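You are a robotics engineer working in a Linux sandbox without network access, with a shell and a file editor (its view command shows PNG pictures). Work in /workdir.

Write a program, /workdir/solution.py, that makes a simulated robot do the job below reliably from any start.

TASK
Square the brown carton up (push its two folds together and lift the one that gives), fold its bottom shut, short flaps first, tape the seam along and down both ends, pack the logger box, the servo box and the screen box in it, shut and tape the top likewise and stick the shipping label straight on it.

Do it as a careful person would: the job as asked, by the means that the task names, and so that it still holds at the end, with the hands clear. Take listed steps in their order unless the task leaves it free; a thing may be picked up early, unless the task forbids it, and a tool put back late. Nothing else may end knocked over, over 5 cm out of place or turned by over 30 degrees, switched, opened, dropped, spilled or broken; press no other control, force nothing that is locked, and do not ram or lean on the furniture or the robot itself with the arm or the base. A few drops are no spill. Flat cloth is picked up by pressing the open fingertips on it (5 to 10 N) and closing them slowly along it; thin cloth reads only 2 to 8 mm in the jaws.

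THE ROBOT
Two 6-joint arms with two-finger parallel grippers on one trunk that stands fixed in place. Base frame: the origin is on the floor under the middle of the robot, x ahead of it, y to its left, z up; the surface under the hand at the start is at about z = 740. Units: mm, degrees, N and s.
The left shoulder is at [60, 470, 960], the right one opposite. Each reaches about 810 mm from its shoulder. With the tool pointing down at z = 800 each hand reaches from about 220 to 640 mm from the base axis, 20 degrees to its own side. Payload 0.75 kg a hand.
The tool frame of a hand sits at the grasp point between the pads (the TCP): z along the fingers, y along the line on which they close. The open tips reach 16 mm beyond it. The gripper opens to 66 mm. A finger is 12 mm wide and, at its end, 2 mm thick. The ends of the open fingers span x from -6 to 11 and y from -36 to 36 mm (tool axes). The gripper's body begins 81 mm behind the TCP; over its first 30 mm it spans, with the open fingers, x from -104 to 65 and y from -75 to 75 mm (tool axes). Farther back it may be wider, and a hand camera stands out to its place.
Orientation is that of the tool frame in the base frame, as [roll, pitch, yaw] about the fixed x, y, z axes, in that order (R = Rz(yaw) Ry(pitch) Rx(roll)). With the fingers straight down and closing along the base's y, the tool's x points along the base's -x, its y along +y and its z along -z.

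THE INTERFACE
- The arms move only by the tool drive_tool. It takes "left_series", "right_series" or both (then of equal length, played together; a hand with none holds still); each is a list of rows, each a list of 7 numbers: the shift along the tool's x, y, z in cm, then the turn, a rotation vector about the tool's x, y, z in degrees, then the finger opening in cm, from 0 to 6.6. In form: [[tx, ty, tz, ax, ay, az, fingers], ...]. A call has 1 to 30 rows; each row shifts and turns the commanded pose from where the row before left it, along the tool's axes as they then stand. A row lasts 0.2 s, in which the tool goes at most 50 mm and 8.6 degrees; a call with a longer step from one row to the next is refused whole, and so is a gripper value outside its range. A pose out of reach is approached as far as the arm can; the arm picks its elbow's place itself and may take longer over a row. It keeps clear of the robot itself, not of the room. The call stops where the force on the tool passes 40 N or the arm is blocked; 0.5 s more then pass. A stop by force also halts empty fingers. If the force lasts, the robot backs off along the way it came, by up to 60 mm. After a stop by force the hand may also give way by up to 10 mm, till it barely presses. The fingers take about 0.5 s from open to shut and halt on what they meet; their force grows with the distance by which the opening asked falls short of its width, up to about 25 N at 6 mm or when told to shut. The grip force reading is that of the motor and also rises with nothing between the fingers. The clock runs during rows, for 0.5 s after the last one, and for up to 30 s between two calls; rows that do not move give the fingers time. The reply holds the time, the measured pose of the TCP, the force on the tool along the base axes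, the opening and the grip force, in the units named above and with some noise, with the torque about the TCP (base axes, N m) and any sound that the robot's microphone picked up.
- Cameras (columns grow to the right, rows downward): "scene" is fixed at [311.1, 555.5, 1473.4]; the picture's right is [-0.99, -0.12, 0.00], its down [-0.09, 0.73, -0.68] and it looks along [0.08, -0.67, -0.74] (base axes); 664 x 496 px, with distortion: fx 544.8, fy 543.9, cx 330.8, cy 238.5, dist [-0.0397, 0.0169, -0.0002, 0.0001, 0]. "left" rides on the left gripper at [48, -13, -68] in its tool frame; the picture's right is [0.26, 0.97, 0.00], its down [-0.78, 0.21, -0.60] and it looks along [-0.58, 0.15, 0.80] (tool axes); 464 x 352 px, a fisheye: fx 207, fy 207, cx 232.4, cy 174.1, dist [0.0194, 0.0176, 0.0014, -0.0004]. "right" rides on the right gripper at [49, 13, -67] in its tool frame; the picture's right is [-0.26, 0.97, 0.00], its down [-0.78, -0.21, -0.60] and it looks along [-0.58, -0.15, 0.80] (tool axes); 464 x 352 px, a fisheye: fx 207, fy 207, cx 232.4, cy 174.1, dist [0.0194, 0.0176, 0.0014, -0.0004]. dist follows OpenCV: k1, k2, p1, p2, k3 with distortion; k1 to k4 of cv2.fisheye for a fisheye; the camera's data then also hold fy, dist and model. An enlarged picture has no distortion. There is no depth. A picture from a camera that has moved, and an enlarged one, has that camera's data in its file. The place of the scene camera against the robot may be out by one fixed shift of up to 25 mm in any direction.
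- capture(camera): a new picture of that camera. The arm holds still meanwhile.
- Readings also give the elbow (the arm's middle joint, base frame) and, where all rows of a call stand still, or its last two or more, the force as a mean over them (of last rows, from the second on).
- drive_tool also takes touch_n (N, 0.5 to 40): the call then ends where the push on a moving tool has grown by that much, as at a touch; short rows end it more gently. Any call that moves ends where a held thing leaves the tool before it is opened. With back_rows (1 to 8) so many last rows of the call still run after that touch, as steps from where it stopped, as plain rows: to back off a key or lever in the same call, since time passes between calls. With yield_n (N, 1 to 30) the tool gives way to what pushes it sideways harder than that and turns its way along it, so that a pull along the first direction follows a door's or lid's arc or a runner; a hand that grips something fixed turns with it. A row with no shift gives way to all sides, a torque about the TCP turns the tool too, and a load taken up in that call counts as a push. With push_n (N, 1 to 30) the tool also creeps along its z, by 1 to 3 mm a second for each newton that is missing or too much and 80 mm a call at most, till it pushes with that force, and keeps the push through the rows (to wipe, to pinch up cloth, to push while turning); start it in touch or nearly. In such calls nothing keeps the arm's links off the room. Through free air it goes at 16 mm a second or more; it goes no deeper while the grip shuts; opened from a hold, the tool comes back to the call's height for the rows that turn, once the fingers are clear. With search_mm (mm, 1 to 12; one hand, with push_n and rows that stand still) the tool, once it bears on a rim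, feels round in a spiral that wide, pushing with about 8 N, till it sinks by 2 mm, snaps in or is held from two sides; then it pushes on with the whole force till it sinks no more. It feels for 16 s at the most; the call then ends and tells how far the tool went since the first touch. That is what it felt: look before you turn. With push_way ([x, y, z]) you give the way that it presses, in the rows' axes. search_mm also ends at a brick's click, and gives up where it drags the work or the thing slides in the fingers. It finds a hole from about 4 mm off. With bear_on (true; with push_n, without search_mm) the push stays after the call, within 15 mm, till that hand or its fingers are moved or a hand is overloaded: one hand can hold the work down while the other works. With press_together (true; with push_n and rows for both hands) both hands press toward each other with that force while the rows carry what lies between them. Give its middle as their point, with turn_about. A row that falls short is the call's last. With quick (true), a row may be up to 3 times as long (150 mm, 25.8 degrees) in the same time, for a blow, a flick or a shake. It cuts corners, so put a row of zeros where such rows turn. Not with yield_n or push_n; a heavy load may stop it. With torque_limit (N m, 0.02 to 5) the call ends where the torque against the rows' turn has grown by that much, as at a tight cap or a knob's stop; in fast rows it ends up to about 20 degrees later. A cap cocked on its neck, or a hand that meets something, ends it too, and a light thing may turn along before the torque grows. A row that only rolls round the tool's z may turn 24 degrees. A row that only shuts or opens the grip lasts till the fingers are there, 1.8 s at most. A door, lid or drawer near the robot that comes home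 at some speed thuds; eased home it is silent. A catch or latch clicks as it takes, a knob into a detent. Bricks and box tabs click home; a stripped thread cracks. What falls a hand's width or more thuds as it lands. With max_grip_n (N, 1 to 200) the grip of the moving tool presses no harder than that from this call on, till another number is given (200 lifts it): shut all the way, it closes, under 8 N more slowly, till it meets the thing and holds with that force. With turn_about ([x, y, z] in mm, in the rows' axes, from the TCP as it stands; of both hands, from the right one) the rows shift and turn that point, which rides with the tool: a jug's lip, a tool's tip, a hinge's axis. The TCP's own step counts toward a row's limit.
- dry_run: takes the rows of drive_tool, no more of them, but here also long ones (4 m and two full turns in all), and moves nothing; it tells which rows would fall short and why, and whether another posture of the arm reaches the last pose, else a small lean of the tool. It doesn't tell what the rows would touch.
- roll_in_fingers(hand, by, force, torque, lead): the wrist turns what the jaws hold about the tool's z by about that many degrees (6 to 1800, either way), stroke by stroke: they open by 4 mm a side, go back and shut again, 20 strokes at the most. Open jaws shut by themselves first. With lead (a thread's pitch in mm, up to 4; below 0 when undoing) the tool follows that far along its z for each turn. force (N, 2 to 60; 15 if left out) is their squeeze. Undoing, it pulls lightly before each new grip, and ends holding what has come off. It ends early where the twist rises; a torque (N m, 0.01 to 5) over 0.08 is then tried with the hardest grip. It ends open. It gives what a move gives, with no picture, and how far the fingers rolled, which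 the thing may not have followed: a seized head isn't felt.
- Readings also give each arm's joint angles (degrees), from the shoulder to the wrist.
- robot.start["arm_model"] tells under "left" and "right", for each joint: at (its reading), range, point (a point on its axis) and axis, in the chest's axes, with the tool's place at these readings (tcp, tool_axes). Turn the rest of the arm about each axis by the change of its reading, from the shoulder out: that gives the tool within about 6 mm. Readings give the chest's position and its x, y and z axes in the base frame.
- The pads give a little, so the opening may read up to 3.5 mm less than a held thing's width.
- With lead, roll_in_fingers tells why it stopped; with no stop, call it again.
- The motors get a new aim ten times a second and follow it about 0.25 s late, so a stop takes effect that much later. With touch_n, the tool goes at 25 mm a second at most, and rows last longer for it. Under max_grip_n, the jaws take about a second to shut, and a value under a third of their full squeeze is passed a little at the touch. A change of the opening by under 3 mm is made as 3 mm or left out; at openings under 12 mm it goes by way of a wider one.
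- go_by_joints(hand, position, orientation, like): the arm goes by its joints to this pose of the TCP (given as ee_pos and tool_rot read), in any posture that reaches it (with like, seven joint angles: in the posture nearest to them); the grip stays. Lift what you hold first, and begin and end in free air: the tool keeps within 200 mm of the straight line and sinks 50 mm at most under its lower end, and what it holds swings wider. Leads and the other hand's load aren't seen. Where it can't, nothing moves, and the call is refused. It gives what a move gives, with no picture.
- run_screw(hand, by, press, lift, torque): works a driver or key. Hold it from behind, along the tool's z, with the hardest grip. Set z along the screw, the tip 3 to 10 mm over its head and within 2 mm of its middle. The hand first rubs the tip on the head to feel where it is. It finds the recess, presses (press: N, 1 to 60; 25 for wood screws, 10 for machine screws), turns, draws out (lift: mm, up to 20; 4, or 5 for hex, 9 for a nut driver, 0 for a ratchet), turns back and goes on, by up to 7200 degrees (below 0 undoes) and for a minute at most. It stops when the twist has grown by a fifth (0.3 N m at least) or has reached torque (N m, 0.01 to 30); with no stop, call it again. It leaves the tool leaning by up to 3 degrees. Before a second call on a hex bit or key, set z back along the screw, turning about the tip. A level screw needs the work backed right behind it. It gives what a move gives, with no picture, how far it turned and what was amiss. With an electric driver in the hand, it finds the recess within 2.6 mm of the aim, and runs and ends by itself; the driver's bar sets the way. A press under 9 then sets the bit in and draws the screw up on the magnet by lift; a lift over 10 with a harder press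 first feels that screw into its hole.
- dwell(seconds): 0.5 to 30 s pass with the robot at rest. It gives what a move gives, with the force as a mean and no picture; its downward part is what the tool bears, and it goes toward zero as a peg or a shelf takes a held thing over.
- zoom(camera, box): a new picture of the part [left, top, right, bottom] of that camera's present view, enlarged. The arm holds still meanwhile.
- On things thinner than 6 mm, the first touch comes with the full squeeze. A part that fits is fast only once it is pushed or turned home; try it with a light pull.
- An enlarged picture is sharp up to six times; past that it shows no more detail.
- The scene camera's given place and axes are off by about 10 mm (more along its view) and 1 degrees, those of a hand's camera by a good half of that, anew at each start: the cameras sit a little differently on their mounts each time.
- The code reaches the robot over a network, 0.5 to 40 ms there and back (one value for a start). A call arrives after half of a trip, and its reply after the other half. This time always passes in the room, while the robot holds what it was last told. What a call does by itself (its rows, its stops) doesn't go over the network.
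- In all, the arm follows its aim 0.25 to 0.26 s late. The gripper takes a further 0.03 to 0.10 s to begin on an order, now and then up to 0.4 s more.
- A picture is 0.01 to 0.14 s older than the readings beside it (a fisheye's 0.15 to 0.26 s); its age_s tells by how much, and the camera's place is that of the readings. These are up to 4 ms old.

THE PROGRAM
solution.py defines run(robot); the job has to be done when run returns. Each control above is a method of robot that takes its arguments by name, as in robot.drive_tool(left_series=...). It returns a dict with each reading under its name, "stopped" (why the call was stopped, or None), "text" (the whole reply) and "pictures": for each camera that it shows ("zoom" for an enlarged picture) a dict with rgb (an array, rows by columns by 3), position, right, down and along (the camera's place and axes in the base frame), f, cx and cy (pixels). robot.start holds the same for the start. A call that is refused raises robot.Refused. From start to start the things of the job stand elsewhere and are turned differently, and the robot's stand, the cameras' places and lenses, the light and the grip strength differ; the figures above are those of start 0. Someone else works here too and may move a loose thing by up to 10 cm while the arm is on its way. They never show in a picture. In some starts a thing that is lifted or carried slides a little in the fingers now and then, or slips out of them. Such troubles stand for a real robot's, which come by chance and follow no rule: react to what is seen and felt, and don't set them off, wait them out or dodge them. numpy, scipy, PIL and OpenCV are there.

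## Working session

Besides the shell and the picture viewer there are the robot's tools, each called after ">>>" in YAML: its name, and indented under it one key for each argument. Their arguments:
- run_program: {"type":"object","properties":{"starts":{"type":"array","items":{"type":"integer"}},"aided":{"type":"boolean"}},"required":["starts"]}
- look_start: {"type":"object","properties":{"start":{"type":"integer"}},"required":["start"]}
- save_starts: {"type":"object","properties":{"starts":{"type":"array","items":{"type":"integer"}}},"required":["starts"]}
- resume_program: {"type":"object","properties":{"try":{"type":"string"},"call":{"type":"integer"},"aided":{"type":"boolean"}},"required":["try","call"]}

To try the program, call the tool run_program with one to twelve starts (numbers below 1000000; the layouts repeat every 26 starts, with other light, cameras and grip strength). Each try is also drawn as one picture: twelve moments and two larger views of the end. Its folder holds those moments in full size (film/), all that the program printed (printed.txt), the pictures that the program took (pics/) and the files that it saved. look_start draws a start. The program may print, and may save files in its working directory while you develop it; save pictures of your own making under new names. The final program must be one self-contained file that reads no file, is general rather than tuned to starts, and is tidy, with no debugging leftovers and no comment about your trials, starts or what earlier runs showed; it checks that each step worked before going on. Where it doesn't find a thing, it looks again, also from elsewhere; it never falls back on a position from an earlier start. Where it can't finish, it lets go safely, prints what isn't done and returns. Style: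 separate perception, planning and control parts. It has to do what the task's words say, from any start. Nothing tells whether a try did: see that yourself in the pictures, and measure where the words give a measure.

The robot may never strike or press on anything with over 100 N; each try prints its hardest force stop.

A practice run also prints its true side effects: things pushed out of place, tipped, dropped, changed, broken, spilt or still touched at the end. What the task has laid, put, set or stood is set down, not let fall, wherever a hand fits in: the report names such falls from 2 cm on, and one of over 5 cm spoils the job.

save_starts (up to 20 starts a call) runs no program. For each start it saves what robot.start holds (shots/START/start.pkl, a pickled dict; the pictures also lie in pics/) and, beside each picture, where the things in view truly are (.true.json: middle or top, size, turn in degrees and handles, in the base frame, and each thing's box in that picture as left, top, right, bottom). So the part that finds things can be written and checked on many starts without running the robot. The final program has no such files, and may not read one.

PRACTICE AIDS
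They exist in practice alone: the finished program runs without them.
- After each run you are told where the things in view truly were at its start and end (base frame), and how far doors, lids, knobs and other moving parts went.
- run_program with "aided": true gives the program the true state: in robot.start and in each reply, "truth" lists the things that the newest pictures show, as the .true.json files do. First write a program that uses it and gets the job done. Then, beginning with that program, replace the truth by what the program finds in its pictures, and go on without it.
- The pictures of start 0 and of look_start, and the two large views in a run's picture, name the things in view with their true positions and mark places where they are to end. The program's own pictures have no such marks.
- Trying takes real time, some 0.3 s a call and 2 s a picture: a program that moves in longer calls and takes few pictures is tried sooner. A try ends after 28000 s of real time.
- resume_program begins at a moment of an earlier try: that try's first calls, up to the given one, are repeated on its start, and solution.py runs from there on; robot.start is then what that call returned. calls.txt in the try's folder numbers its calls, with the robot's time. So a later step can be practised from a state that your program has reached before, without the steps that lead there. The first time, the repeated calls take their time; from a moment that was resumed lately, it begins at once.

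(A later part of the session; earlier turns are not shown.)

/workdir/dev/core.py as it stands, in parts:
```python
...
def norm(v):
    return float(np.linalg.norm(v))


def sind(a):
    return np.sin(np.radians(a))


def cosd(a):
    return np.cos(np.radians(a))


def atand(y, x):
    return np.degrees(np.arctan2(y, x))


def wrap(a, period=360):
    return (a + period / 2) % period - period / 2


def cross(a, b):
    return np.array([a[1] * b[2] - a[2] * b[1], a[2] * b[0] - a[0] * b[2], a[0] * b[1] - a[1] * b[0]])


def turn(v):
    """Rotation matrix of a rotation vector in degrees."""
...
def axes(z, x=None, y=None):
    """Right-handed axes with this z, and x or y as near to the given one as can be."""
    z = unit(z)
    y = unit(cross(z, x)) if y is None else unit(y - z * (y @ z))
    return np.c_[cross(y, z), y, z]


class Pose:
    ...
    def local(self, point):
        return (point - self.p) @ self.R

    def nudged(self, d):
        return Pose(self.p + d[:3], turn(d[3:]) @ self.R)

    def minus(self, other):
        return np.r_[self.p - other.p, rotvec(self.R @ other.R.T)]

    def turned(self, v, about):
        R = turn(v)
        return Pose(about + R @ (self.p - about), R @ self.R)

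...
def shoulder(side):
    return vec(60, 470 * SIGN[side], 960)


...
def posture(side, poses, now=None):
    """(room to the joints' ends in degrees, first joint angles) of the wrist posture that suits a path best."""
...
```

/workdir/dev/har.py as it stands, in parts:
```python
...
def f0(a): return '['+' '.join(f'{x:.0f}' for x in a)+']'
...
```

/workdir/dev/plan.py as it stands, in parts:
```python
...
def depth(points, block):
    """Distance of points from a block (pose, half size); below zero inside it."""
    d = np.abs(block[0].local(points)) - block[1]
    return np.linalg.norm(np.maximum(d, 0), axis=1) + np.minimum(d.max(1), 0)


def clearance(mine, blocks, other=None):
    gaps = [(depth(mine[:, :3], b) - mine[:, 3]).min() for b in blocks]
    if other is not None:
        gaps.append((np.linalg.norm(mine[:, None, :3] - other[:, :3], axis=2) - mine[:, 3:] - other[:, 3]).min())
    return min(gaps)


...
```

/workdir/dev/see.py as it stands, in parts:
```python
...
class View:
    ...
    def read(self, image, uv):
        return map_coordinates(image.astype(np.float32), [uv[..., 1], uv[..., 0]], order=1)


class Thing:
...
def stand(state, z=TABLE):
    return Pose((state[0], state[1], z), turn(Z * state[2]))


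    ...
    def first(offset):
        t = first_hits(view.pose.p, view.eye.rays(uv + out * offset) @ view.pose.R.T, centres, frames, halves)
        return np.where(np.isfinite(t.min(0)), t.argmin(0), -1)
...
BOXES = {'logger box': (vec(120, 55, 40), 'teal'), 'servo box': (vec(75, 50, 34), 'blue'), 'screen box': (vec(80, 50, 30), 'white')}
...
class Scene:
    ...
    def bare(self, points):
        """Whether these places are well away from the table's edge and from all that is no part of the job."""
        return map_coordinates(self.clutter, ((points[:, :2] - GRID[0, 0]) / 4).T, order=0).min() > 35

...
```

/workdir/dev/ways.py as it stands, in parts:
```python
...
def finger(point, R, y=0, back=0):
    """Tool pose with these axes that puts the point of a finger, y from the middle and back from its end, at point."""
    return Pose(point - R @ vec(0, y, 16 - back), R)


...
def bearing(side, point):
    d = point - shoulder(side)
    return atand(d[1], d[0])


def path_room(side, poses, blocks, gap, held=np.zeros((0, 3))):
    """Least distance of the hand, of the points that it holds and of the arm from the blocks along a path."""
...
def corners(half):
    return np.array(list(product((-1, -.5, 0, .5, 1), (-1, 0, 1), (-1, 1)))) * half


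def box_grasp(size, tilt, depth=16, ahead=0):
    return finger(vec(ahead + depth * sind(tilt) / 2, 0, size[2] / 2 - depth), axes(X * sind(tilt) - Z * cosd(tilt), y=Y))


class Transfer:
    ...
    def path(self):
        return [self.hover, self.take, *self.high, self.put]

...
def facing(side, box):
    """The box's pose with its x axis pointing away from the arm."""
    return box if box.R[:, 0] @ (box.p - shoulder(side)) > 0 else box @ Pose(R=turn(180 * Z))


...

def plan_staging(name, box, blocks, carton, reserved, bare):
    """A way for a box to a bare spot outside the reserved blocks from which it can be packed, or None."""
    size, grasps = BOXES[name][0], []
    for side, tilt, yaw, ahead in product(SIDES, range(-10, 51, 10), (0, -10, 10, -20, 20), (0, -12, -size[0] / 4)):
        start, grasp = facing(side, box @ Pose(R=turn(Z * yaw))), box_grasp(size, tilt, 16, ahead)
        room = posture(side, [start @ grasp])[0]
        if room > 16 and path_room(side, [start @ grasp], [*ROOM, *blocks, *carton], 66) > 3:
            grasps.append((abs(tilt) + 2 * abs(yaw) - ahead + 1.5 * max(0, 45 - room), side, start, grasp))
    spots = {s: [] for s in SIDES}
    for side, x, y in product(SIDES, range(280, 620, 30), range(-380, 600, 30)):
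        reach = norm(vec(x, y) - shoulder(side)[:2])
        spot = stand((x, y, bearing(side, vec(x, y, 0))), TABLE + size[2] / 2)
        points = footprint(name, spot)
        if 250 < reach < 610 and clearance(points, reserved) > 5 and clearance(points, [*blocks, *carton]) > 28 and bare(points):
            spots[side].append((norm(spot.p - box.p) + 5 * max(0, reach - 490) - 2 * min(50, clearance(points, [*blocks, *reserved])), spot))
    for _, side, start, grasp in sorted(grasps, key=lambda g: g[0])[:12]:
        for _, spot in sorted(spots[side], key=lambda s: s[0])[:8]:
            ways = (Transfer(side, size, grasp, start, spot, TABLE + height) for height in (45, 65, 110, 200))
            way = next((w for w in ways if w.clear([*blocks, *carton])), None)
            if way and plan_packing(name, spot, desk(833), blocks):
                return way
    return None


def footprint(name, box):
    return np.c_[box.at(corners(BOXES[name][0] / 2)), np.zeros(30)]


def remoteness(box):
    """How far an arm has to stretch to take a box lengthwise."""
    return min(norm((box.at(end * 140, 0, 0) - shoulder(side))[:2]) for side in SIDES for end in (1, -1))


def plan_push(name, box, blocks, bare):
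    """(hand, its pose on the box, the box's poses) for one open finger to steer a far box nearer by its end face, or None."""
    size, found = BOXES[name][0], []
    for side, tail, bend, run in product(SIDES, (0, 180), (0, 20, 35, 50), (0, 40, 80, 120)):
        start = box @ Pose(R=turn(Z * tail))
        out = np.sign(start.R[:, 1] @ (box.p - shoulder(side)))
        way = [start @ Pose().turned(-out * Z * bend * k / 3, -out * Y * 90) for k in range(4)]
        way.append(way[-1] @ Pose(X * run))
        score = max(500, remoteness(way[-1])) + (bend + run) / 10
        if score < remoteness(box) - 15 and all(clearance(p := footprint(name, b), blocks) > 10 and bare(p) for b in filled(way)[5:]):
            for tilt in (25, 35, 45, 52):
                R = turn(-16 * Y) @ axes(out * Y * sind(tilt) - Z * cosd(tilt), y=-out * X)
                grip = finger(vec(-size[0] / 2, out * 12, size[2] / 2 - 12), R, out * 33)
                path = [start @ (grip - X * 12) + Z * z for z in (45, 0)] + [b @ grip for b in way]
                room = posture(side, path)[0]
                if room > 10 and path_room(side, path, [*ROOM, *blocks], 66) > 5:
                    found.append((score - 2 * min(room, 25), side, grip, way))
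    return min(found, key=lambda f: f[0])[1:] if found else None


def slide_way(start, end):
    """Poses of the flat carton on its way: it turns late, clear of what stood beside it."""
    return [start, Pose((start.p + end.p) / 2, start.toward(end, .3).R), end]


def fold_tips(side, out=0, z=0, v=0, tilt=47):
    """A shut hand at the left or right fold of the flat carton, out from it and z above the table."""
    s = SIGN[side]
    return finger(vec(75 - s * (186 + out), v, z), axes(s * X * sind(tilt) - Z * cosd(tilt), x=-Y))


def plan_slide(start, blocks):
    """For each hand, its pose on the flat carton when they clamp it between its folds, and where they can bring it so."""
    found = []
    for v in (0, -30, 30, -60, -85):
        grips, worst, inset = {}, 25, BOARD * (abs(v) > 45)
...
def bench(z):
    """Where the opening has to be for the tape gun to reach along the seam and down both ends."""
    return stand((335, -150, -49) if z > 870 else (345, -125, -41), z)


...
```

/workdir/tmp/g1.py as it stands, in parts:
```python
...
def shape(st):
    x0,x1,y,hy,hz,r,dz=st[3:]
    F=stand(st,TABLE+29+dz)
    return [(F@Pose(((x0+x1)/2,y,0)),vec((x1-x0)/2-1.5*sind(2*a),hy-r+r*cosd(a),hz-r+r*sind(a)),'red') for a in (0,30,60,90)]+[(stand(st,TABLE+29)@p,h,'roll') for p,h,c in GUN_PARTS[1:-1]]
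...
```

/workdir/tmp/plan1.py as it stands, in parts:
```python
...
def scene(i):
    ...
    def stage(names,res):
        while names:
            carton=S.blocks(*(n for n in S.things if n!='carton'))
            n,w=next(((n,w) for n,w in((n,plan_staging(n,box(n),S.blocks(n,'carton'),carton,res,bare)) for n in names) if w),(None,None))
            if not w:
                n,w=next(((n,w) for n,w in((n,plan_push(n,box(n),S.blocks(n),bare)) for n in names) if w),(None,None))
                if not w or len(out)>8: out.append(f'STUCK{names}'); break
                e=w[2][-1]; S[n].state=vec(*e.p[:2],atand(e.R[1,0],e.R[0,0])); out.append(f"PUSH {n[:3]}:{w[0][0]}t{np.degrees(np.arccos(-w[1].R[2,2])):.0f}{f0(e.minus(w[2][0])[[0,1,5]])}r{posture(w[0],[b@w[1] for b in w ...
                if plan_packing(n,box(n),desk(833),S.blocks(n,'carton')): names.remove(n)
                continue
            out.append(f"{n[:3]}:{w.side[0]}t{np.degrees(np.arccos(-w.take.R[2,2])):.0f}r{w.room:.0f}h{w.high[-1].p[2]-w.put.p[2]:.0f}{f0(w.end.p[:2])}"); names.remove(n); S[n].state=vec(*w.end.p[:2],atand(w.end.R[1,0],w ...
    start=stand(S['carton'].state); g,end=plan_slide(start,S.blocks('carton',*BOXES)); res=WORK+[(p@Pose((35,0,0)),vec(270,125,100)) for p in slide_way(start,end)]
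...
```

```bash
cd /workdir && cat > tmp/pu2.py <<'E'
import sys; sys.path.insert(0,'/workdir/tmp')
from plan1 import *
def pad(y): return np.array([(x*(1+k*.22)+2.5,y,16-k*3.) for k in range(16) for x in np.linspace(-6.5,6.5,5)])
PAD=np.vstack([pad(33),pad(-33)])
def grasps(size,box,blocks):
    out=[]
    for side,tilt,lean,inset in product(SIDES,(0,15,30,40,50),(0,8,-8,15,-15),(size[0]/2,20)):
        b=facing(side,box)
        if norm((box.p-shoulder(side))[:2])>740: continue
        g=finger(vec(inset-size[0]/2,0,size[2]/2-15),turn(X*lean)@axes(X*sind(tilt)-Z*cosd(tilt),y=Y))
        room=posture(side,[b@g])[0]
        if room>12 and (c:=path_room(side,[b@g],[*ROOM,*blocks],66))>3: out.append((tilt/2+2*abs(lean)+max(0,30-room),side,tilt,lean,inset,round(room),round(c)))
    return sorted(out)
def pushed(size,box,points,step,n):
    way=[]
    points=points[points[:,2]<TABLE+size[2]]
    for k in range(1,n+1):
        for _ in range(2):
            d=depth(points+step*k,(box,vec(size[0]/2,size[1]/2,99)))
            if d.min()<0:
                r=(points[d.argmin()]+step*k-box.p)*vec(1,1,0); w=cross(r,step)/(r@r+.08*size[:2]@size[:2])
                box=box.nudged(np.r_[step-cross(w,r),np.degrees(w)]*.6)
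        way.append(box)
    return way
def best(i,name):
    S=scene(i); S['carton'].state[:3]=(330,80,-90); box=S[name].shape(S[name].state)[0][0]; size=BOXES[name][0]
    blocks=S.blocks(*BOXES); out=[]; t0=time.time()
    side=min(SIDES,key=lambda s:norm(box.p-shoulder(s))); B=bearing(side,box.p)
    for (i_,j_),hand,dev,tilt,over in product(product((1,-1),repeat=2),(1,-1),(0,15,30,-15,-30),(35,45,53),(8,-8)):
        H=turn(Z*(B+dev)); R=H@turn(X*16*hand)@axes(X*sind(tilt)-Z*cosd(tilt),y=Y); n=H[:,1]*hand
        g=finger(box.at(i_*size[0]/2,j_*size[1]/2,size[2]/2-11)+H[:,0]*over,R,-33*hand)
        back=next((b for b in range(0,40,3) if depth((g-n*b).at(PAD),(box,size/2)).min()>5),None)
        if back is None: continue
        g=g-n*back; room=posture(side,[g+Z*40,g])[0]
        if room<8 or (c:=path_room(side,[g],[*ROOM,*blocks],66))<3: continue
        for swing in (0,20,40):
            step=2*(n*cosd(swing)-H[:,0]*sind(swing)); way=pushed(size,box,g.at(pad(-33*hand)),step,50)
            for k in range(9,50,5):
                b=way[k]
                if clearance(footprint(name,b),blocks)>8: out.append((remoteness(b),(i_,j_),hand,dev,tilt,over,swing,2*k+2,round(room),round(c),f0(b.minus(box)[[0,1,5]]),b,g,step))
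    print(i,name,len(out),f'{remoteness(box):.0f} {time.time()-t0:.0f}s'); m=0
    for o in sorted(out,key=lambda o:o[0])[:150]:
        if posture(side,[o[-2],o[-2]+o[-1]*o[7]/2])[0]<8: continue
        G=grasps(size,o[-3],blocks)
        if G or m==0: print('  ',round(o[0]),*o[1:-3],G[:1]); m+=1
        if m>4: break
for i,name in ((7,'servo box'),(8,'screen box'),(9,'screen box'),(13,'screen box'),(15,'servo box'),(17,'screen box')): best(i,name)
E
time python3 tmp/pu2.py | sed 's/np.float64//g'
```

```text
7 servo box 1647 647 2s
   484 (1, -1) 1 30 53 8 20 100 33 16 [-46 49 -72] [(7.5, 'left', 15, 0, 20, 49, 17)]
   486 (1, -1) 1 30 45 8 20 100 28 16 [-44 45 -67] [(7.5, 'left', 15, 0, 20, 47, 17)]
   486 (1, -1) 1 30 35 8 20 100 15 17 [-45 46 -71] [(7.5, 'left', 15, 0, 20, 48, 17)]
   489 (1, -1) 1 0 53 8 40 100 53 16 [-38 56 -76] [(7.5, 'left', 15, 0, 20, 46, 17)]
   493 (1, -1) 1 30 53 8 20 90 33 16 [-40 40 -67] [(7.5, 'left', 15, 0, 20, 43, 17)]
8 screen box 1836 630 2s
   485 (-1, -1) -1 -15 35 8 40 100 34 13 [-52 27 79] [(7.5, 'left', 15, 0, 20, 49, 13)]
   487 (-1, -1) -1 -15 53 8 40 100 45 12 [-51 28 77] [(7.5, 'left', 15, 0, 20, 49, 13)]
   487 (1, -1) 1 15 53 8 40 100 45 12 [-41 40 -77] [(7.5, 'left', 15, 0, 20, 49, 13)]
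   487 (1, -1) 1 15 45 8 40 100 43 12 [-41 40 -77] [(7.5, 'left', 15, 0, 20, 49, 13)]
   490 (-1, -1) -1 -30 35 8 20 100 14 13 [-51 17 87] [(7.5, 'left', 15, 0, 20, 46, 13)]
9 screen box 235 607 0s
   549 (1, -1) 1 -30 45 8 40 70 47 7 [-29 11 -56] [(15.0, 'right', 30, 0, 20, 34, 10)]
   549 (1, -1) 1 -30 45 8 40 60 47 7 [-21 8 -47] [(15.0, 'right', 30, 0, 20, 34, 10)]
   552 (1, -1) 1 -30 45 8 40 80 47 7 [-37 15 -64] [(15.0, 'right', 30, 0, 20, 32, 10)]
   554 (1, -1) 1 -30 45 8 40 50 47 7 [-14 6 -38] [(31.0, 'right', 30, -8, 20, 31, 6)]
   557 (1, -1) 1 -30 53 8 40 50 45 8 [-12 5 -34] [(31.0, 'right', 30, -8, 20, 31, 5)]
13 screen box 1187 653 1s
   487 (-1, -1) -1 -30 35 8 20 100 15 13 [-43 -45 76] [(23.5, 'right', 15, -8, 20, 49, 5)]
   491 (-1, -1) -1 0 53 8 40 100 54 12 [-35 -51 75] [(23.5, 'right', 15, -8, (40.0), 32, 7)]
   492 (-1, -1) -1 0 35 8 40 100 48 13 [-35 -52 77] [(23.5, 'right', 15, -8, (40.0), 33, 7)]
   495 (-1, -1) -1 -30 35 8 20 90 15 13 [-37 -37 69] [((12.663706510125824), 'right', 15, 0, (40.0), 25, 8)]
   498 (-1, -1) -1 0 53 8 40 90 54 12 [-31 -42 69] [(23.5, 'right', 15, -8, 20, 38, 7)]
15 servo box 1620 628 2s
   490 (-1, -1) -1 -30 53 8 20 100 29 16 [-58 23 83] [(7.5, 'left', 15, 0, 20, 45, 17)]
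   491 (-1, -1) -1 -30 35 8 20 100 11 17 [-58 22 86] [(7.5, 'left', 15, 0, 20, 45, 17)]
   496 (1, -1) 1 30 45 8 40 100 18 16 [-57 35 -77] [(7.5, 'left', 15, 0, 20, 45, 17)]
   498 (-1, -1) -1 0 53 8 40 100 53 16 [-54 13 80] [(7.5, 'left', 15, 0, 20, 39, 17)]
   499 (-1, -1) -1 0 45 8 40 100 52 16 [-54 13 80] [(7.5, 'left', 15, 0, 20, 39, 17)]
17 screen box 618 605 1s
   467 (1, 1) -1 -30 53 8 40 100 46 12 [-50 -22 77] [(0.0, 'right', 0, 0, 20, 41, 15)]
   468 (1, 1) -1 -30 45 8 20 100 45 12 [-20 -35 89] [(7.5, 'right', 15, 0, 20, 59, 10)]
   468 (1, 1) -1 -30 53 8 20 100 46 12 [-21 -35 89] [(7.5, 'right', 15, 0, 20, 59, 11)]
   470 (1, 1) -1 -30 35 8 20 100 39 13 [-19 -36 88] [(7.5, 'right', 15, 0, 20, 59, 11)]
   487 (1, 1) -1 -30 45 8 20 90 45 12 [-14 -30 80] [(7.5, 'right', 15, 0, 20, 54, 13)]
real	0m10.649s
user	0m10.461s
sys	0m0.148s
```

```bash
cd /workdir && python3 - <<'E'
s=open('tmp/pu2.py').read()
a=s.index('def pushed'); b=s.index('def best')
s=s[:a]+'''def pushed(size,box,ends,normal,step,n,mu):
    way=[]; half=size[:2]/2; p=box.p[:2].copy(); a=np.arctan2(box.R[1,0],box.R[0,0]); c2=.08*size[:2]@size[:2]
    along=ends[1]-ends[0]; L=norm(along); along=along/L; C=np.array([(1,1),(1,-1),(-1,1),(-1,-1)])*half
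    for k in range(1,n+1):
        e=ends+step*k
        for _ in range(2):
            R=np.array([[np.cos(a),-np.sin(a)],[np.sin(a),np.cos(a)]]); cs=[]
            for q in p+C@R.T:
                if 0<(q-e[0])@along<L and -4<(d:=(q-e[0])@normal)<0: cs.append((-d,q,normal))
            for q in e:
                l=(q-p)@R; d=half-np.abs(l); j=d.argmin()
                if d[j]>0: cs.append((d[j],q,-np.sign(l[j])*R[:,j]))
            if cs:
                d,q,nn=max(cs,key=lambda c:c[0]); t=vec(p[1]-q[1],q[0]-p[0]); M=np.eye(2)+np.outer(t,t)/c2
                f=np.linalg.solve(M,step); s_=vec(-nn[1],nn[0]); f=nn+s_*np.clip(f@s_/max(f@nn,1e-3),-mu,mu); f*=d/max(nn@M@f,.3)
                p=p+f; a+=t@f/c2
        way.append(stand((*p,np.degrees(a)),box.p[2]))
    return way
'''+s[b:]
s=s.replace("way=pushed(size,box,g.at(pad(-33*hand)),step,50)","P=g.at(pad(-33*hand)); P=P[P[:,2]<TABLE+size[2]]; u=P@H[:,0]; E=P[[u.argmin(),u.argmax()],:2]; W=[pushed(size,box,E,n[:2],step[:2],50,mu) for mu in(.25,.9)]")
s=s.replace("b=way[k]","b=max((w[k] for w in W),key=remoteness)").replace("f0(b.minus(box)[[0,1,5]]),b","' '.join(f0(w[k].minus(box)[[0,1,5]]) for w in W),b")
open('tmp/pu2.py','w').write(s)
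E
time python3 tmp/pu2.py | sed 's/np.float64//g'
```

```text
7 servo box 1647 647 3s
   567 (1, -1) 1 0 35 8 0 90 49 17 [27 14 -55] [26 18 -62] [(20.0, 'left', 40, 0, 20, 34, 13)]
   567 (1, -1) 1 0 35 8 0 100 49 17 [27 14 -55] [26 23 -70] [(20.0, 'left', 40, 0, 20, 34, 13)]
   568 (1, -1) 1 0 53 8 0 80 53 16 [26 13 -53] [25 15 -58] [(20.0, 'left', 40, 0, 20, 34, 13)]
   568 (1, -1) 1 0 53 8 0 90 53 16 [26 13 -53] [24 21 -67] [(20.0, 'left', 40, 0, 20, 34, 13)]
   568 (1, -1) 1 0 53 8 0 100 53 16 [26 13 -53] [24 27 -75] [(20.0, 'left', 40, 0, 20, 34, 13)]
8 screen box 1836 630 3s
   562 (-1, 1) -1 15 35 8 20 100 9 13 [-43 -76 16] [-53 -72 15] [(20.0, 'right', 40, 0, 20, 35, 9)]
   565 (-1, 1) -1 15 45 8 20 100 25 12 [-43 -74 16] [-51 -70 14] [(20.0, 'right', 40, 0, 20, 34, 9)]
   567 (1, -1) 1 15 35 8 0 100 34 13 [34 27 -63] [33 28 -65] [(20.0, 'left', 40, 0, 20, 33, 9)]
   568 (-1, -1) -1 -15 35 8 0 100 34 13 [-15 -39 62] [-17 -39 66] [(20.0, 'left', 40, 0, 20, 32, 9)]
   568 (-1, -1) -1 -15 53 8 0 100 45 12 [-14 -38 62] [-18 -37 68] [(20.0, 'left', 40, 0, 20, 32, 9)]
9 screen box 241 607 1s
   576 (1, -1) 1 -30 53 8 20 50 45 8 [4 13 -31] [2 14 -36] [(36.0, 'right', 40, -8, 20, 32, 4)]
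   576 (1, -1) 1 -30 53 8 20 60 45 8 [4 13 -31] [2 15 -40] [(36.0, 'right', 40, -8, 20, 32, 4)]
   576 (1, -1) 1 -30 53 8 20 70 45 8 [4 13 -31] [2 15 -40] [(36.0, 'right', 40, -8, 20, 32, 4)]
   576 (1, -1) 1 -30 53 8 20 80 45 8 [4 13 -31] [2 15 -40] [(36.0, 'right', 40, -8, 20, 32, 4)]
   576 (1, -1) 1 -30 53 8 20 90 45 8 [4 13 -31] [2 15 -40] [(36.0, 'right', 40, -8, 20, 32, 4)]
13 screen box 1188 653 2s
   568 (-1, -1) -1 0 53 8 0 90 54 12 [31 -15 57] [30 -18 62] [((27.438918079019682), 'right', 30, 0, 20, 18, 10)]
   568 (-1, -1) -1 0 53 8 0 100 54 12 [31 -15 57] [30 -24 70] [((27.438918079019682), 'right', 30, 0, 20, 18, 10)]
   569 (-1, -1) -1 0 35 8 0 90 48 13 [33 -16 58] [32 -17 60] [((27.977900795835307), 'right', 30, 0, 20, 17, 10)]
   569 (-1, -1) -1 0 35 8 0 100 48 13 [33 -16 58] [31 -22 68] [((27.977900795835307), 'right', 30, 0, 20, 17, 10)]
   569 (-1, -1) -1 0 45 8 0 90 55 12 [32 -15 57] [31 -17 60] [((28.3355947179944), 'right', 30, 0, 20, 17, 10)]
15 servo box 1620 628 3s
   574 (-1, -1) -1 -15 35 8 0 80 33 17 [-10 -27 53] [-11 -27 56] [((22.566152500830892), 'left', 40, 0, 20, 27, 13)]
   574 (-1, -1) -1 -15 35 8 0 90 33 17 [-10 -27 53] [-15 -27 62] [((22.566152500830892), 'left', 40, 0, 20, 27, 13)]
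   574 (-1, -1) -1 -15 35 8 0 100 33 17 [-10 -27 53] [-21 -27 71] [((22.566152500830892), 'left', 40, 0, 20, 27, 13)]
   575 (-1, -1) -1 -15 53 8 0 80 46 16 [-10 -26 53] [-12 -25 56] [((23.112967076682644), 'left', 40, 0, 20, 27, 13)]
   575 (-1, -1) -1 -15 53 8 0 90 46 16 [-10 -26 53] [-17 -25 65] [((23.112967076682644), 'left', 40, 0, 20, 27, 13)]
17 screen box 612 605 1s
   594 (1, -1) -1 15 35 8 0 30 40 13 [8 -17 -6] [9 -17 -9] [((30.07359609069234), 'right', 0, -15, 20, 30, 6)]
   598 (1, 1) -1 -30 53 8 20 60 46 12 [5 -17 37] [3 -18 42] [(30.0, 'right', 0, 15, 20, 32, 6)]
   598 (1, 1) -1 -30 53 8 20 70 46 12 [5 -17 37] [3 -18 44] [(30.0, 'right', 0, 15, 20, 32, 6)]
   598 (1, 1) -1 -30 53 8 20 80 46 12 [5 -17 37] [3 -18 44] [(30.0, 'right', 0, 15, 20, 32, 6)]
   598 (1, 1) -1 -30 53 8 20 90 46 12 [5 -17 37] [3 -18 44] [(30.0, 'right', 0, 15, 20, 32, 6)]
real	0m13.202s
user	0m13.338s
sys	0m0.048s
```

```bash
cd /workdir && python3 - <<'E'
s=open('dev/ways.py').read()
a=s.index("def plan_staging"); b=s.index("    spots = {s: [] for s in SIDES}")
s=s[:a]+'''def box_grasps(size, box, blocks):
    """(awkwardness, hand, the box's pose once the jaws have drawn it straight, grasp) of all ways to take a box, best first."""
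    found = []
    for side, tilt, yaw, lean, inset in product(SIDES, range(-10, 51, 10), (0, -9, 9, -17, 17), (0, -8, 8, -14, 14), (size[0] / 2, size[0] / 2 - 10, 20)):
        grasp = box_grasp(size, tilt, 15, inset - size[0] / 2)
        skew = Pose().turned(Z * yaw, grasp.p) @ Pose().turned(X * lean, grasp.p)
        start = facing(side, box) @ skew
        if norm((box.p - shoulder(side))[:2]) < 750 and (room := posture(side, [start @ grasp])[0]) > 16:
            play, shift = max((depth((skew @ (grasp + Y * k)).at(pad(33, -33)), (Pose(), size / 2)).min(), k) for k in range(-6, 7, 2))
            start = start @ Pose(Y * shift)
            if play > 3.5 and (free := path_room(side, [start @ grasp], [*ROOM, *blocks], 66)) > 3:
                found.append((abs(tilt) + 2 * abs(yaw) + 2.5 * abs(lean) + (size[0] / 2 - inset) * .7 + 1.5 * max(0, 45 - room) + 5 * max(0, 9 - free),
                              side, start, grasp))
    return sorted(found, key=lambda f: f[0])


def plan_staging(name, box, blocks, carton, reserved, bare):
    """A way for a box to a bare spot outside the reserved blocks from which it can be packed, or None."""
    size = BOXES[name][0]
'''+s[b:]
s=s.replace("in sorted(grasps, key=lambda g: g[0])[:12]:","in box_grasps(size, box, [*blocks, *carton])[:12]:")
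a=s.index("def remoteness"); b=s.index("def slide_way")
s=s[:a]+'''def remoteness(box):
    """How far an arm has to stretch to take a box lengthwise."""
    return min(norm((box.at(end * 140, 0, 0) - shoulder(side))[:2]) for side in SIDES for end in (1, -1))


def pushed(size, box, ends, normal, step, friction=.5):
    """Poses of a box while an upright face between two ends is moved against it step by step."""
    half, way, along = size / 2 * vec(1, 1, 9), [], ends[1] - ends[0]
    for _ in range(45):
        ends = ends + step
        touches = [(d, p, normal) for p in box.at(corners(half)[[0, 4, 24, 28]]) if 0 < (p - ends[0]) @ along < along @ along
                   and 0 < (d := (ends[0] - p) @ normal) < 5]
        for p in ends:
            inside = half - np.abs(box.local(p))
            touches.append((inside.min(), p, -np.sign(box.local(p))[inside.argmin()] * box.R[:, inside.argmin()]))
        overlap, point, into = max(touches, key=lambda t: t[0])
        if overlap > 0:
            lever, gyration = cross(Z, point - box.p), .08 * size[:2] @ size[:2]
            mobility = np.eye(3) + np.outer(lever, lever) / gyration
            force = np.linalg.solve(mobility, step)
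            force = into + cross(Z, into) * np.clip(force @ cross(Z, into) / max(force @ into, .001), -friction, friction)
            force *= overlap / max(into @ mobility @ force, .3)
            box = box.nudged(np.r_[force, Z * np.degrees(lever @ force / gyration)])
        way.append(box)
    return way


def plan_push(name, box, blocks, bare):
    """(hand, its path, the box's last pose) for one open finger to sweep a far box round by a corner, or None."""
    size, found = BOXES[name][0], []
    side = min(SIDES, key=lambda s: norm(box.p - shoulder(s)))
    for corner, way, off, tilt, swing in product(corners(size / 2)[[1, 5, 25, 29]], (1, -1), range(-30, 31, 15), (38, 50), (0, 20)):
        ahead, left, _ = (heading := turn(Z * (bearing(side, box.p) + off))).T
        touch = finger(box.at(corner) - Z * 11 + ahead * 9, heading @ turn(X * 16 * way) @ axes(X * sind(tilt) - Z * cosd(tilt), y=Y), -33 * way)
        starts = (touch - left * way * back for back in range(6, 40, 3))
        start = next((s for s in starts if depth(s.at(pad(33, -33)), (box, size / 2)).min() > 5), None)
        step = 2 * (left * way * cosd(swing) - ahead * sind(swing))
        if start and posture(side, path := [start + Z * 45, start, start + step * 45])[0] > 12 and path_room(side, path, [*ROOM, *blocks], 66) > 4:
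            low = sorted((p for p in start.at(pad(-33 * way)) if p[2] < TABLE + size[2]), key=lambda p: p @ ahead)
            poses = pushed(size, box, np.array([low[0], low[-1]]), left * way, step)
            found += [(remoteness(poses[k]) + k / 5, side, [*path[:2], start + step * (k + 1)], poses[k]) for k in range(14, 45, 10)
                      if clearance(p := footprint(name, poses[k]), blocks) > 8 and bare(p)]
    found = [f[1:] for f in sorted(found, key=lambda f: f[0]) if f[0] < remoteness(box)][:10]
    return next((f for f in found if box_grasps(size, f[2], blocks)), found[0] if found else None)


'''+s[b:]
s=s.replace('''def box_grasp(size''','''def pad(*ys):
    """Points on the inner faces of fingers at these y."""
    return np.array([(2.5 + x * (1 + back / 14), y, 16 - back) for back in range(0, 48, 3) for x in np.linspace(-6.5, 6.5, 5) for y in ys])


def box_grasp(size''')
open('dev/ways.py','w').write(s)
s=open('tmp/plan1.py').read()
s=s.replace("e=w[2][-1]; ","e=w[2]; d=e.minus(box(n)); ").replace("-w[1].R[2,2]","-w[1][0].R[2,2]").replace("e.minus(w[2][0])[[0,1,5]]","d[[0,1,5]]").replace("[b@w[1] for b in w[2]]","w[1]")
s=s.replace("""r{w.room:.0f}h""","""l{np.degrees(np.arcsin(w.take.R[2,1])):.0f}y{wrap(atand(w.take.R[1,1],w.take.R[0,1])-90-S[n].state[2],180):.0f}r{w.room:.0f}h""")
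open('tmp/plan1.py','w').write(s)
E
time python3 tmp/plan1.py
```

```text
0 | v0 r46c71 r35c88 | scr:rt30l0y0r41h110[430 -380] sq 36 lrr 2s
1 log:lt0l0y0r48h45[370 430] | v0 r46c73 r54c89 | scr:rt30l0y0r26h110[490 -350] sq 51 llr 3s
2 ser:lt0l0y0r55h45[400 430] | v0 r46c75 r53c16 | scr:rt40l0y9r26h200[490 -350] sq 51 llr 3s
3 log:lt40l0y0r23h45[400 460] | v0 r46c40 r51c15 | ser:lt14l14y0r38h45[550 520] sq 129 llr 2s
4 log:lt0l0y0r49h45[370 430] | v0 r45c73 r54c28 | ser:lt21l8y0r39h45[520 520] scr:rt30l0y0r17h110[490 -350] sq 51 llr 3s
5 log:lt0l0y0r53h45[400 430] ser:lt40l0y0r21h45[520 520] | v0 r44c76 r36c20 | sq 57 llr 3s
6 log:lt0l0y0r48h45[400 430] | v0 r46c76 r35c109 | sq 80 lrr 2s
7 log:lt0l0y-0r53h45[400 430] | v0 r46c76 r54c30 | scr:rt40l0y0r27h110[520 -320] PUSH ser:lt52[26 13 -51]r50 ser:lt40l0y0r17h45[550 520] sq 53 llr 5s
8 log:lt0l0y0r35h45[310 460] ser:lt0l0y0r59h45[460 520] | v0 r46c73 r53c110 | PUSH scr:lt41[-16 -40 60]r37 scr:lt40l0y0r28h45[550 190] sq 117 lll 5s
9 ser:lt20l0y0r39h45[400 430] | v0 r46c79 r54c15 | log:lt40l0y0r25h45[550 520] PUSH scr:rt52[4 15 -34]r37 scr:rt41l-8y0r29h110[460 -320] sq 32 llr 4s
10 | v0 r45c164 r54c59 | log:lt31l-8y0r20h65[400 460] scr:rt40l0y0r27h200[490 -350] sq 51 lrr 2s
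11 log:lt0l0y0r51h45[400 430] ser:lt0l0y0r36h65[310 520] | v-60 r35c83 r38c17 | PUSH scr:rt52[25 -12 48]r50 scr:rt40l0y0r41h110[520 -350] sq 60 llr 7s
12 log:lt0l0y0r41h45[340 460] | v0 r46c52 r26c106 | ser:lt40l0y0r34h45[520 520] scr:lt50l0y0r19h45[550 190] sq 59 lll 3s
13 log:lt0l0y0r55h45[400 430] | v0 r30c52 r34c50 | ser:lt40l0y0r44h110[520 520] STUCK['screen box'] sq 110 ll- 4s
14 ser:lt0l0y0r55h45[400 430] | v0 r44c79 r48c112 | log:lt50l0y0r29h45[550 520] sq 86 llr 2s
15 log:lt0l0y0r54h45[400 430] | v0 r46c76 r54c15 | scr:rt24l-14y-9r20h45[460 -320] PUSH ser:lt41[-10 -28 53]r37 ser:lt40l0y0r23h45[520 520] sq 32 llr 4s
16 log:lt0l0y0r35h45[310 460] ser:lt0l0y0r52h45[520 520] scr:lt0l0y0r51h65[370 580] | v0 r46c92 r40c156 | sq 123 lll 5s
17 log:lt0l0y0r48h45[370 430] | v0 r46c64 r52c63 | scr:rt14l-14y0r21h110[460 -320] sq 32 llr 2s
18 log:lt0l0y0r35h45[310 460] ser:lt0l0y0r59h45[460 520] | v0 r46c92 r54c59 | scr:rt30l0y0r40h110[460 -350] sq 45 llr 4s
19 log:lt0l0y0r55h45[400 430] scr:lt20l0y0r42h45[520 520] | v0 r46c40 r51c15 | sq 129 lll 4s
20 ser:lt0l0y0r55h45[400 430] | v0 r45c79 r36c96 | log:lt40l0y0r15h65[550 520] scr:lt30l0y0r30h110[400 520] sq 71 lll 3s
21 log:lt30l0y-0r27h45[400 430] ser:rt0l0y-0r43h110[610 -380] scr:lt0l0y0r60h65[520 520] | v0 r46c76 r30c31 | sq 5 lrl 5s
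22 log:lt0l0y0r48h45[370 430] ser:lt0l0y0r37h65[310 550] scr:lt0l0y0r49h45[520 520] | v0 r38c71 r47c124 | sq 119 lll 6s
23 log:lt0l0y0r35h45[310 460] scr:lt0l0y0r44h45[490 520] | v0 r46c92 r54c51 | ser:rt31l8y9r21h110[490 -350] sq 48 lrl 4s
24 log:lt0l0y0r55h45[400 430] | v0 r46c76 r51c15 | ser:lt30l0y0r50h45[520 520] scr:rt31l-8y-9r22h110[460 -350] sq 45 llr 3s
25 log:lt0l0y0r55h45[400 430] | v-85 r40c83 r47c5 | ser:lt21l8y0r37h45[550 520] scr:rt30l0y0r38h65[550 -290] sq 46 llr 3s
real	1m37.446s
user	1m36.528s
sys	0m0.087s
```

```bash
cd /workdir && python3 - <<'E'
s=open('dev/ways.py').read()
a=s.index("        if start and posture(side, path :="); b=s.index("    found = [f[1:] for f in sorted(found")
s=s[:a]+'''        path = lambda k: [start + Z * 45, start, start + step * k]
        free = lambda k: posture(side, path(k))[0] > 12 and path_room(side, path(k), [*ROOM, *blocks], 66) > 4
        if start and free(15):
            low = sorted((p for p in start.at(pad(-33 * way)) if p[2] < TABLE + size[2]), key=lambda p: p @ ahead)
            poses = pushed(size, box, np.array([low[0], low[-1]]), left * way, step)
            found += [(remoteness(poses[k - 1]) + k / 5, side, path(k), poses[k - 1]) for k in (15, 25, 35, 45)
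                      if clearance(p := footprint(name, poses[k - 1]), blocks) > 8 and bare(p) and free(k)]
'''+s[b:]
open('dev/ways.py','w').write(s)
E
time python3 tmp/plan1.py 13 9 11
```

```text
13 log:lt0l0y0r55h45[400 430] | v0 r30c52 r34c50 | ser:lt40l0y0r44h110[520 520] PUSH scr:rt41[15 -13 35]r40 scr:rt40l0y0r12h110[490 -350] sq 51 llr 5s
9 ser:lt20l0y0r39h45[400 430] | v0 r46c79 r54c15 | log:lt40l0y0r25h45[550 520] PUSH scr:rt52[4 15 -34]r37 scr:rt41l-8y0r29h110[460 -320] sq 32 llr 4s
11 log:lt0l0y0r51h45[400 430] ser:lt0l0y0r36h65[310 520] | v-60 r35c83 r38c17 | PUSH scr:rt52[25 -12 48]r50 scr:rt40l0y0r41h110[520 -350] sq 60 llr 8s
real	0m17.894s
user	0m17.715s
sys	0m0.120s
```

```bash
cd /workdir && cat > tmp/lb.py <<'E'
import sys; sys.path.insert(0,'/workdir/tmp')
from plan1 import *
for i in range(26):
    S=scene(i); L=stand(S['label'].state,TABLE+75); o=[]
    for top in (bench(833),):
      carton=[(top-Z*45,vec(79,114,48))]; other=S.blocks('carton','label',*BOXES)+[S['label'].shape(S['label'].state)[1][:2]]
      for skew in (0,15,30,45):
        for m in (1,-1):
            R=turn(Z*skew)@axes(X*cosd(10)-Z*sind(10),x=m*Y); g=L@finger(vec(-40,0,0),R); path=[g-g.R[:,2]*40+Z*13,g]
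            o.append(f"{posture('right',path+[g+Z*100])[0]:4.0f}/{path_room('right',path,carton+ROOM+other,24):<3.0f}")
        o.append('|')
    print(f'{i:2}',f0(S['label'].state).ljust(15),*o)
E
python3 tmp/lb.py
```

```text
 0 [539 -321 3]      25/9     25/-17 |   22/8     22/-3  |   25/7     25/4   |   41/6     41/2   |
 1 [603 -262 18]     36/9     36/-1  |   37/8     37/7   |   40/7     40/4   |   54/6     43/2   |
 2 [630 -346 6]      37/9     37/9   |   37/8     37/7   |   37/-3    37/-3  |   55/-7    46/-7  |
 3 [630 -380 0]      36/9     36/9   |   36/8     36/7   |   36/3     37/3   |   54/-10   49/-10 |
 4 [626 -242 -18]    38/-28   52/-28 |   42/-28   42/-28 |   42/-2    42/-17 |   42/6     42/-1  |
 5 [562 -310 -8]     42/-18   42/-18 |   29/8     29/-17 |   28/7     28/-2  |   30/6     30/2   |
 6 [580 -430 0]      26/9     26/9   |   27/8     27/7   |   38/5     38/4   |   50/-8    50/-8  |
 7 [628 -236 6]      42/-8    41/-16 |   42/8     42/-1  |   42/7     42/4   |   42/6     42/2   |
 8 [612 -223 -28]    29/-28   36/-28 |   39/-28   54/-28 |   41/-28   41/-28 |   43/-6    42/-21 |
 9 [630 -280 0]      40/-4    40/-4  |   40/8     40/2   |   40/3     40/3   |   39/-10   39/-10 |
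10 [621 -350 7]      35/9     35/9   |   35/8     35/7   |   36/-10   36/-10 |   54/-10   46/-10 |
11 [669 -407 -5]     41/9     41/9   |   41/8     41/7   |   41/7     41/4   |   52/-4    46/-4  |
12 [566 -303 19]     28/9     28/2   |   30/8     30/7   |   47/7     46/4   |   49/6     47/2   |
13 [611 -282 5]      37/8     37/-1  |   36/8     36/2   |   37/7     37/4   |   46/6     45/2   |
14 [590 -321 -7]     36/-12   36/-12 |   32/8     32/-1  |   32/7     32/4   |   33/6     34/2   |
15 [630 -280 0]      40/-4    40/-4  |   40/8     40/2   |   40/3     40/3   |   39/-10   39/-10 |
16 [626 -237 -20]    35/-28   49/-28 |   46/-28   47/-28 |   43/-7    43/-17 |   43/6     43/-3  |
17 [630 -280 0]      40/-4    40/-4  |   40/8     40/2   |   40/3     40/3   |   39/-10   39/-10 |
18 [580 -280 0]      34/-21   34/-21 |   32/8     32/-17 |   32/7     32/4   |   34/6     34/2   |
19 [630 -380 0]      36/9     36/9   |   36/8     36/7   |   36/3     37/3   |   54/-10   49/-10 |
20 [564 -253 11]     32/-3    32/-21 |   31/8     31/-17 |   32/7     32/4   |   48/6     48/2   |
21 [488 -264 -6]     41/-28   42/-25 |   29/-24   29/-25 |   18/-12   18/-15 |   20/6     20/2   |
22 [617 -226 -8]     45/-28   52/-28 |   41/-22   41/-22 |   41/7     41/-17 |   41/6     42/2   |
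23 [601 -243 -2]     40/-28   40/-28 |   38/-6    38/-17 |   38/7     38/-6  |   38/6     38/2   |
24 [578 -311 -1]     32/2     32/-12 |   30/8     30/-1  |   31/7     31/4   |   38/6     38/2   |
25 [673 -308 -5]     44/9     44/9   |   45/-1    45/-1  |   45/-8    45/-8  |   43/-6    43/-6  |
```

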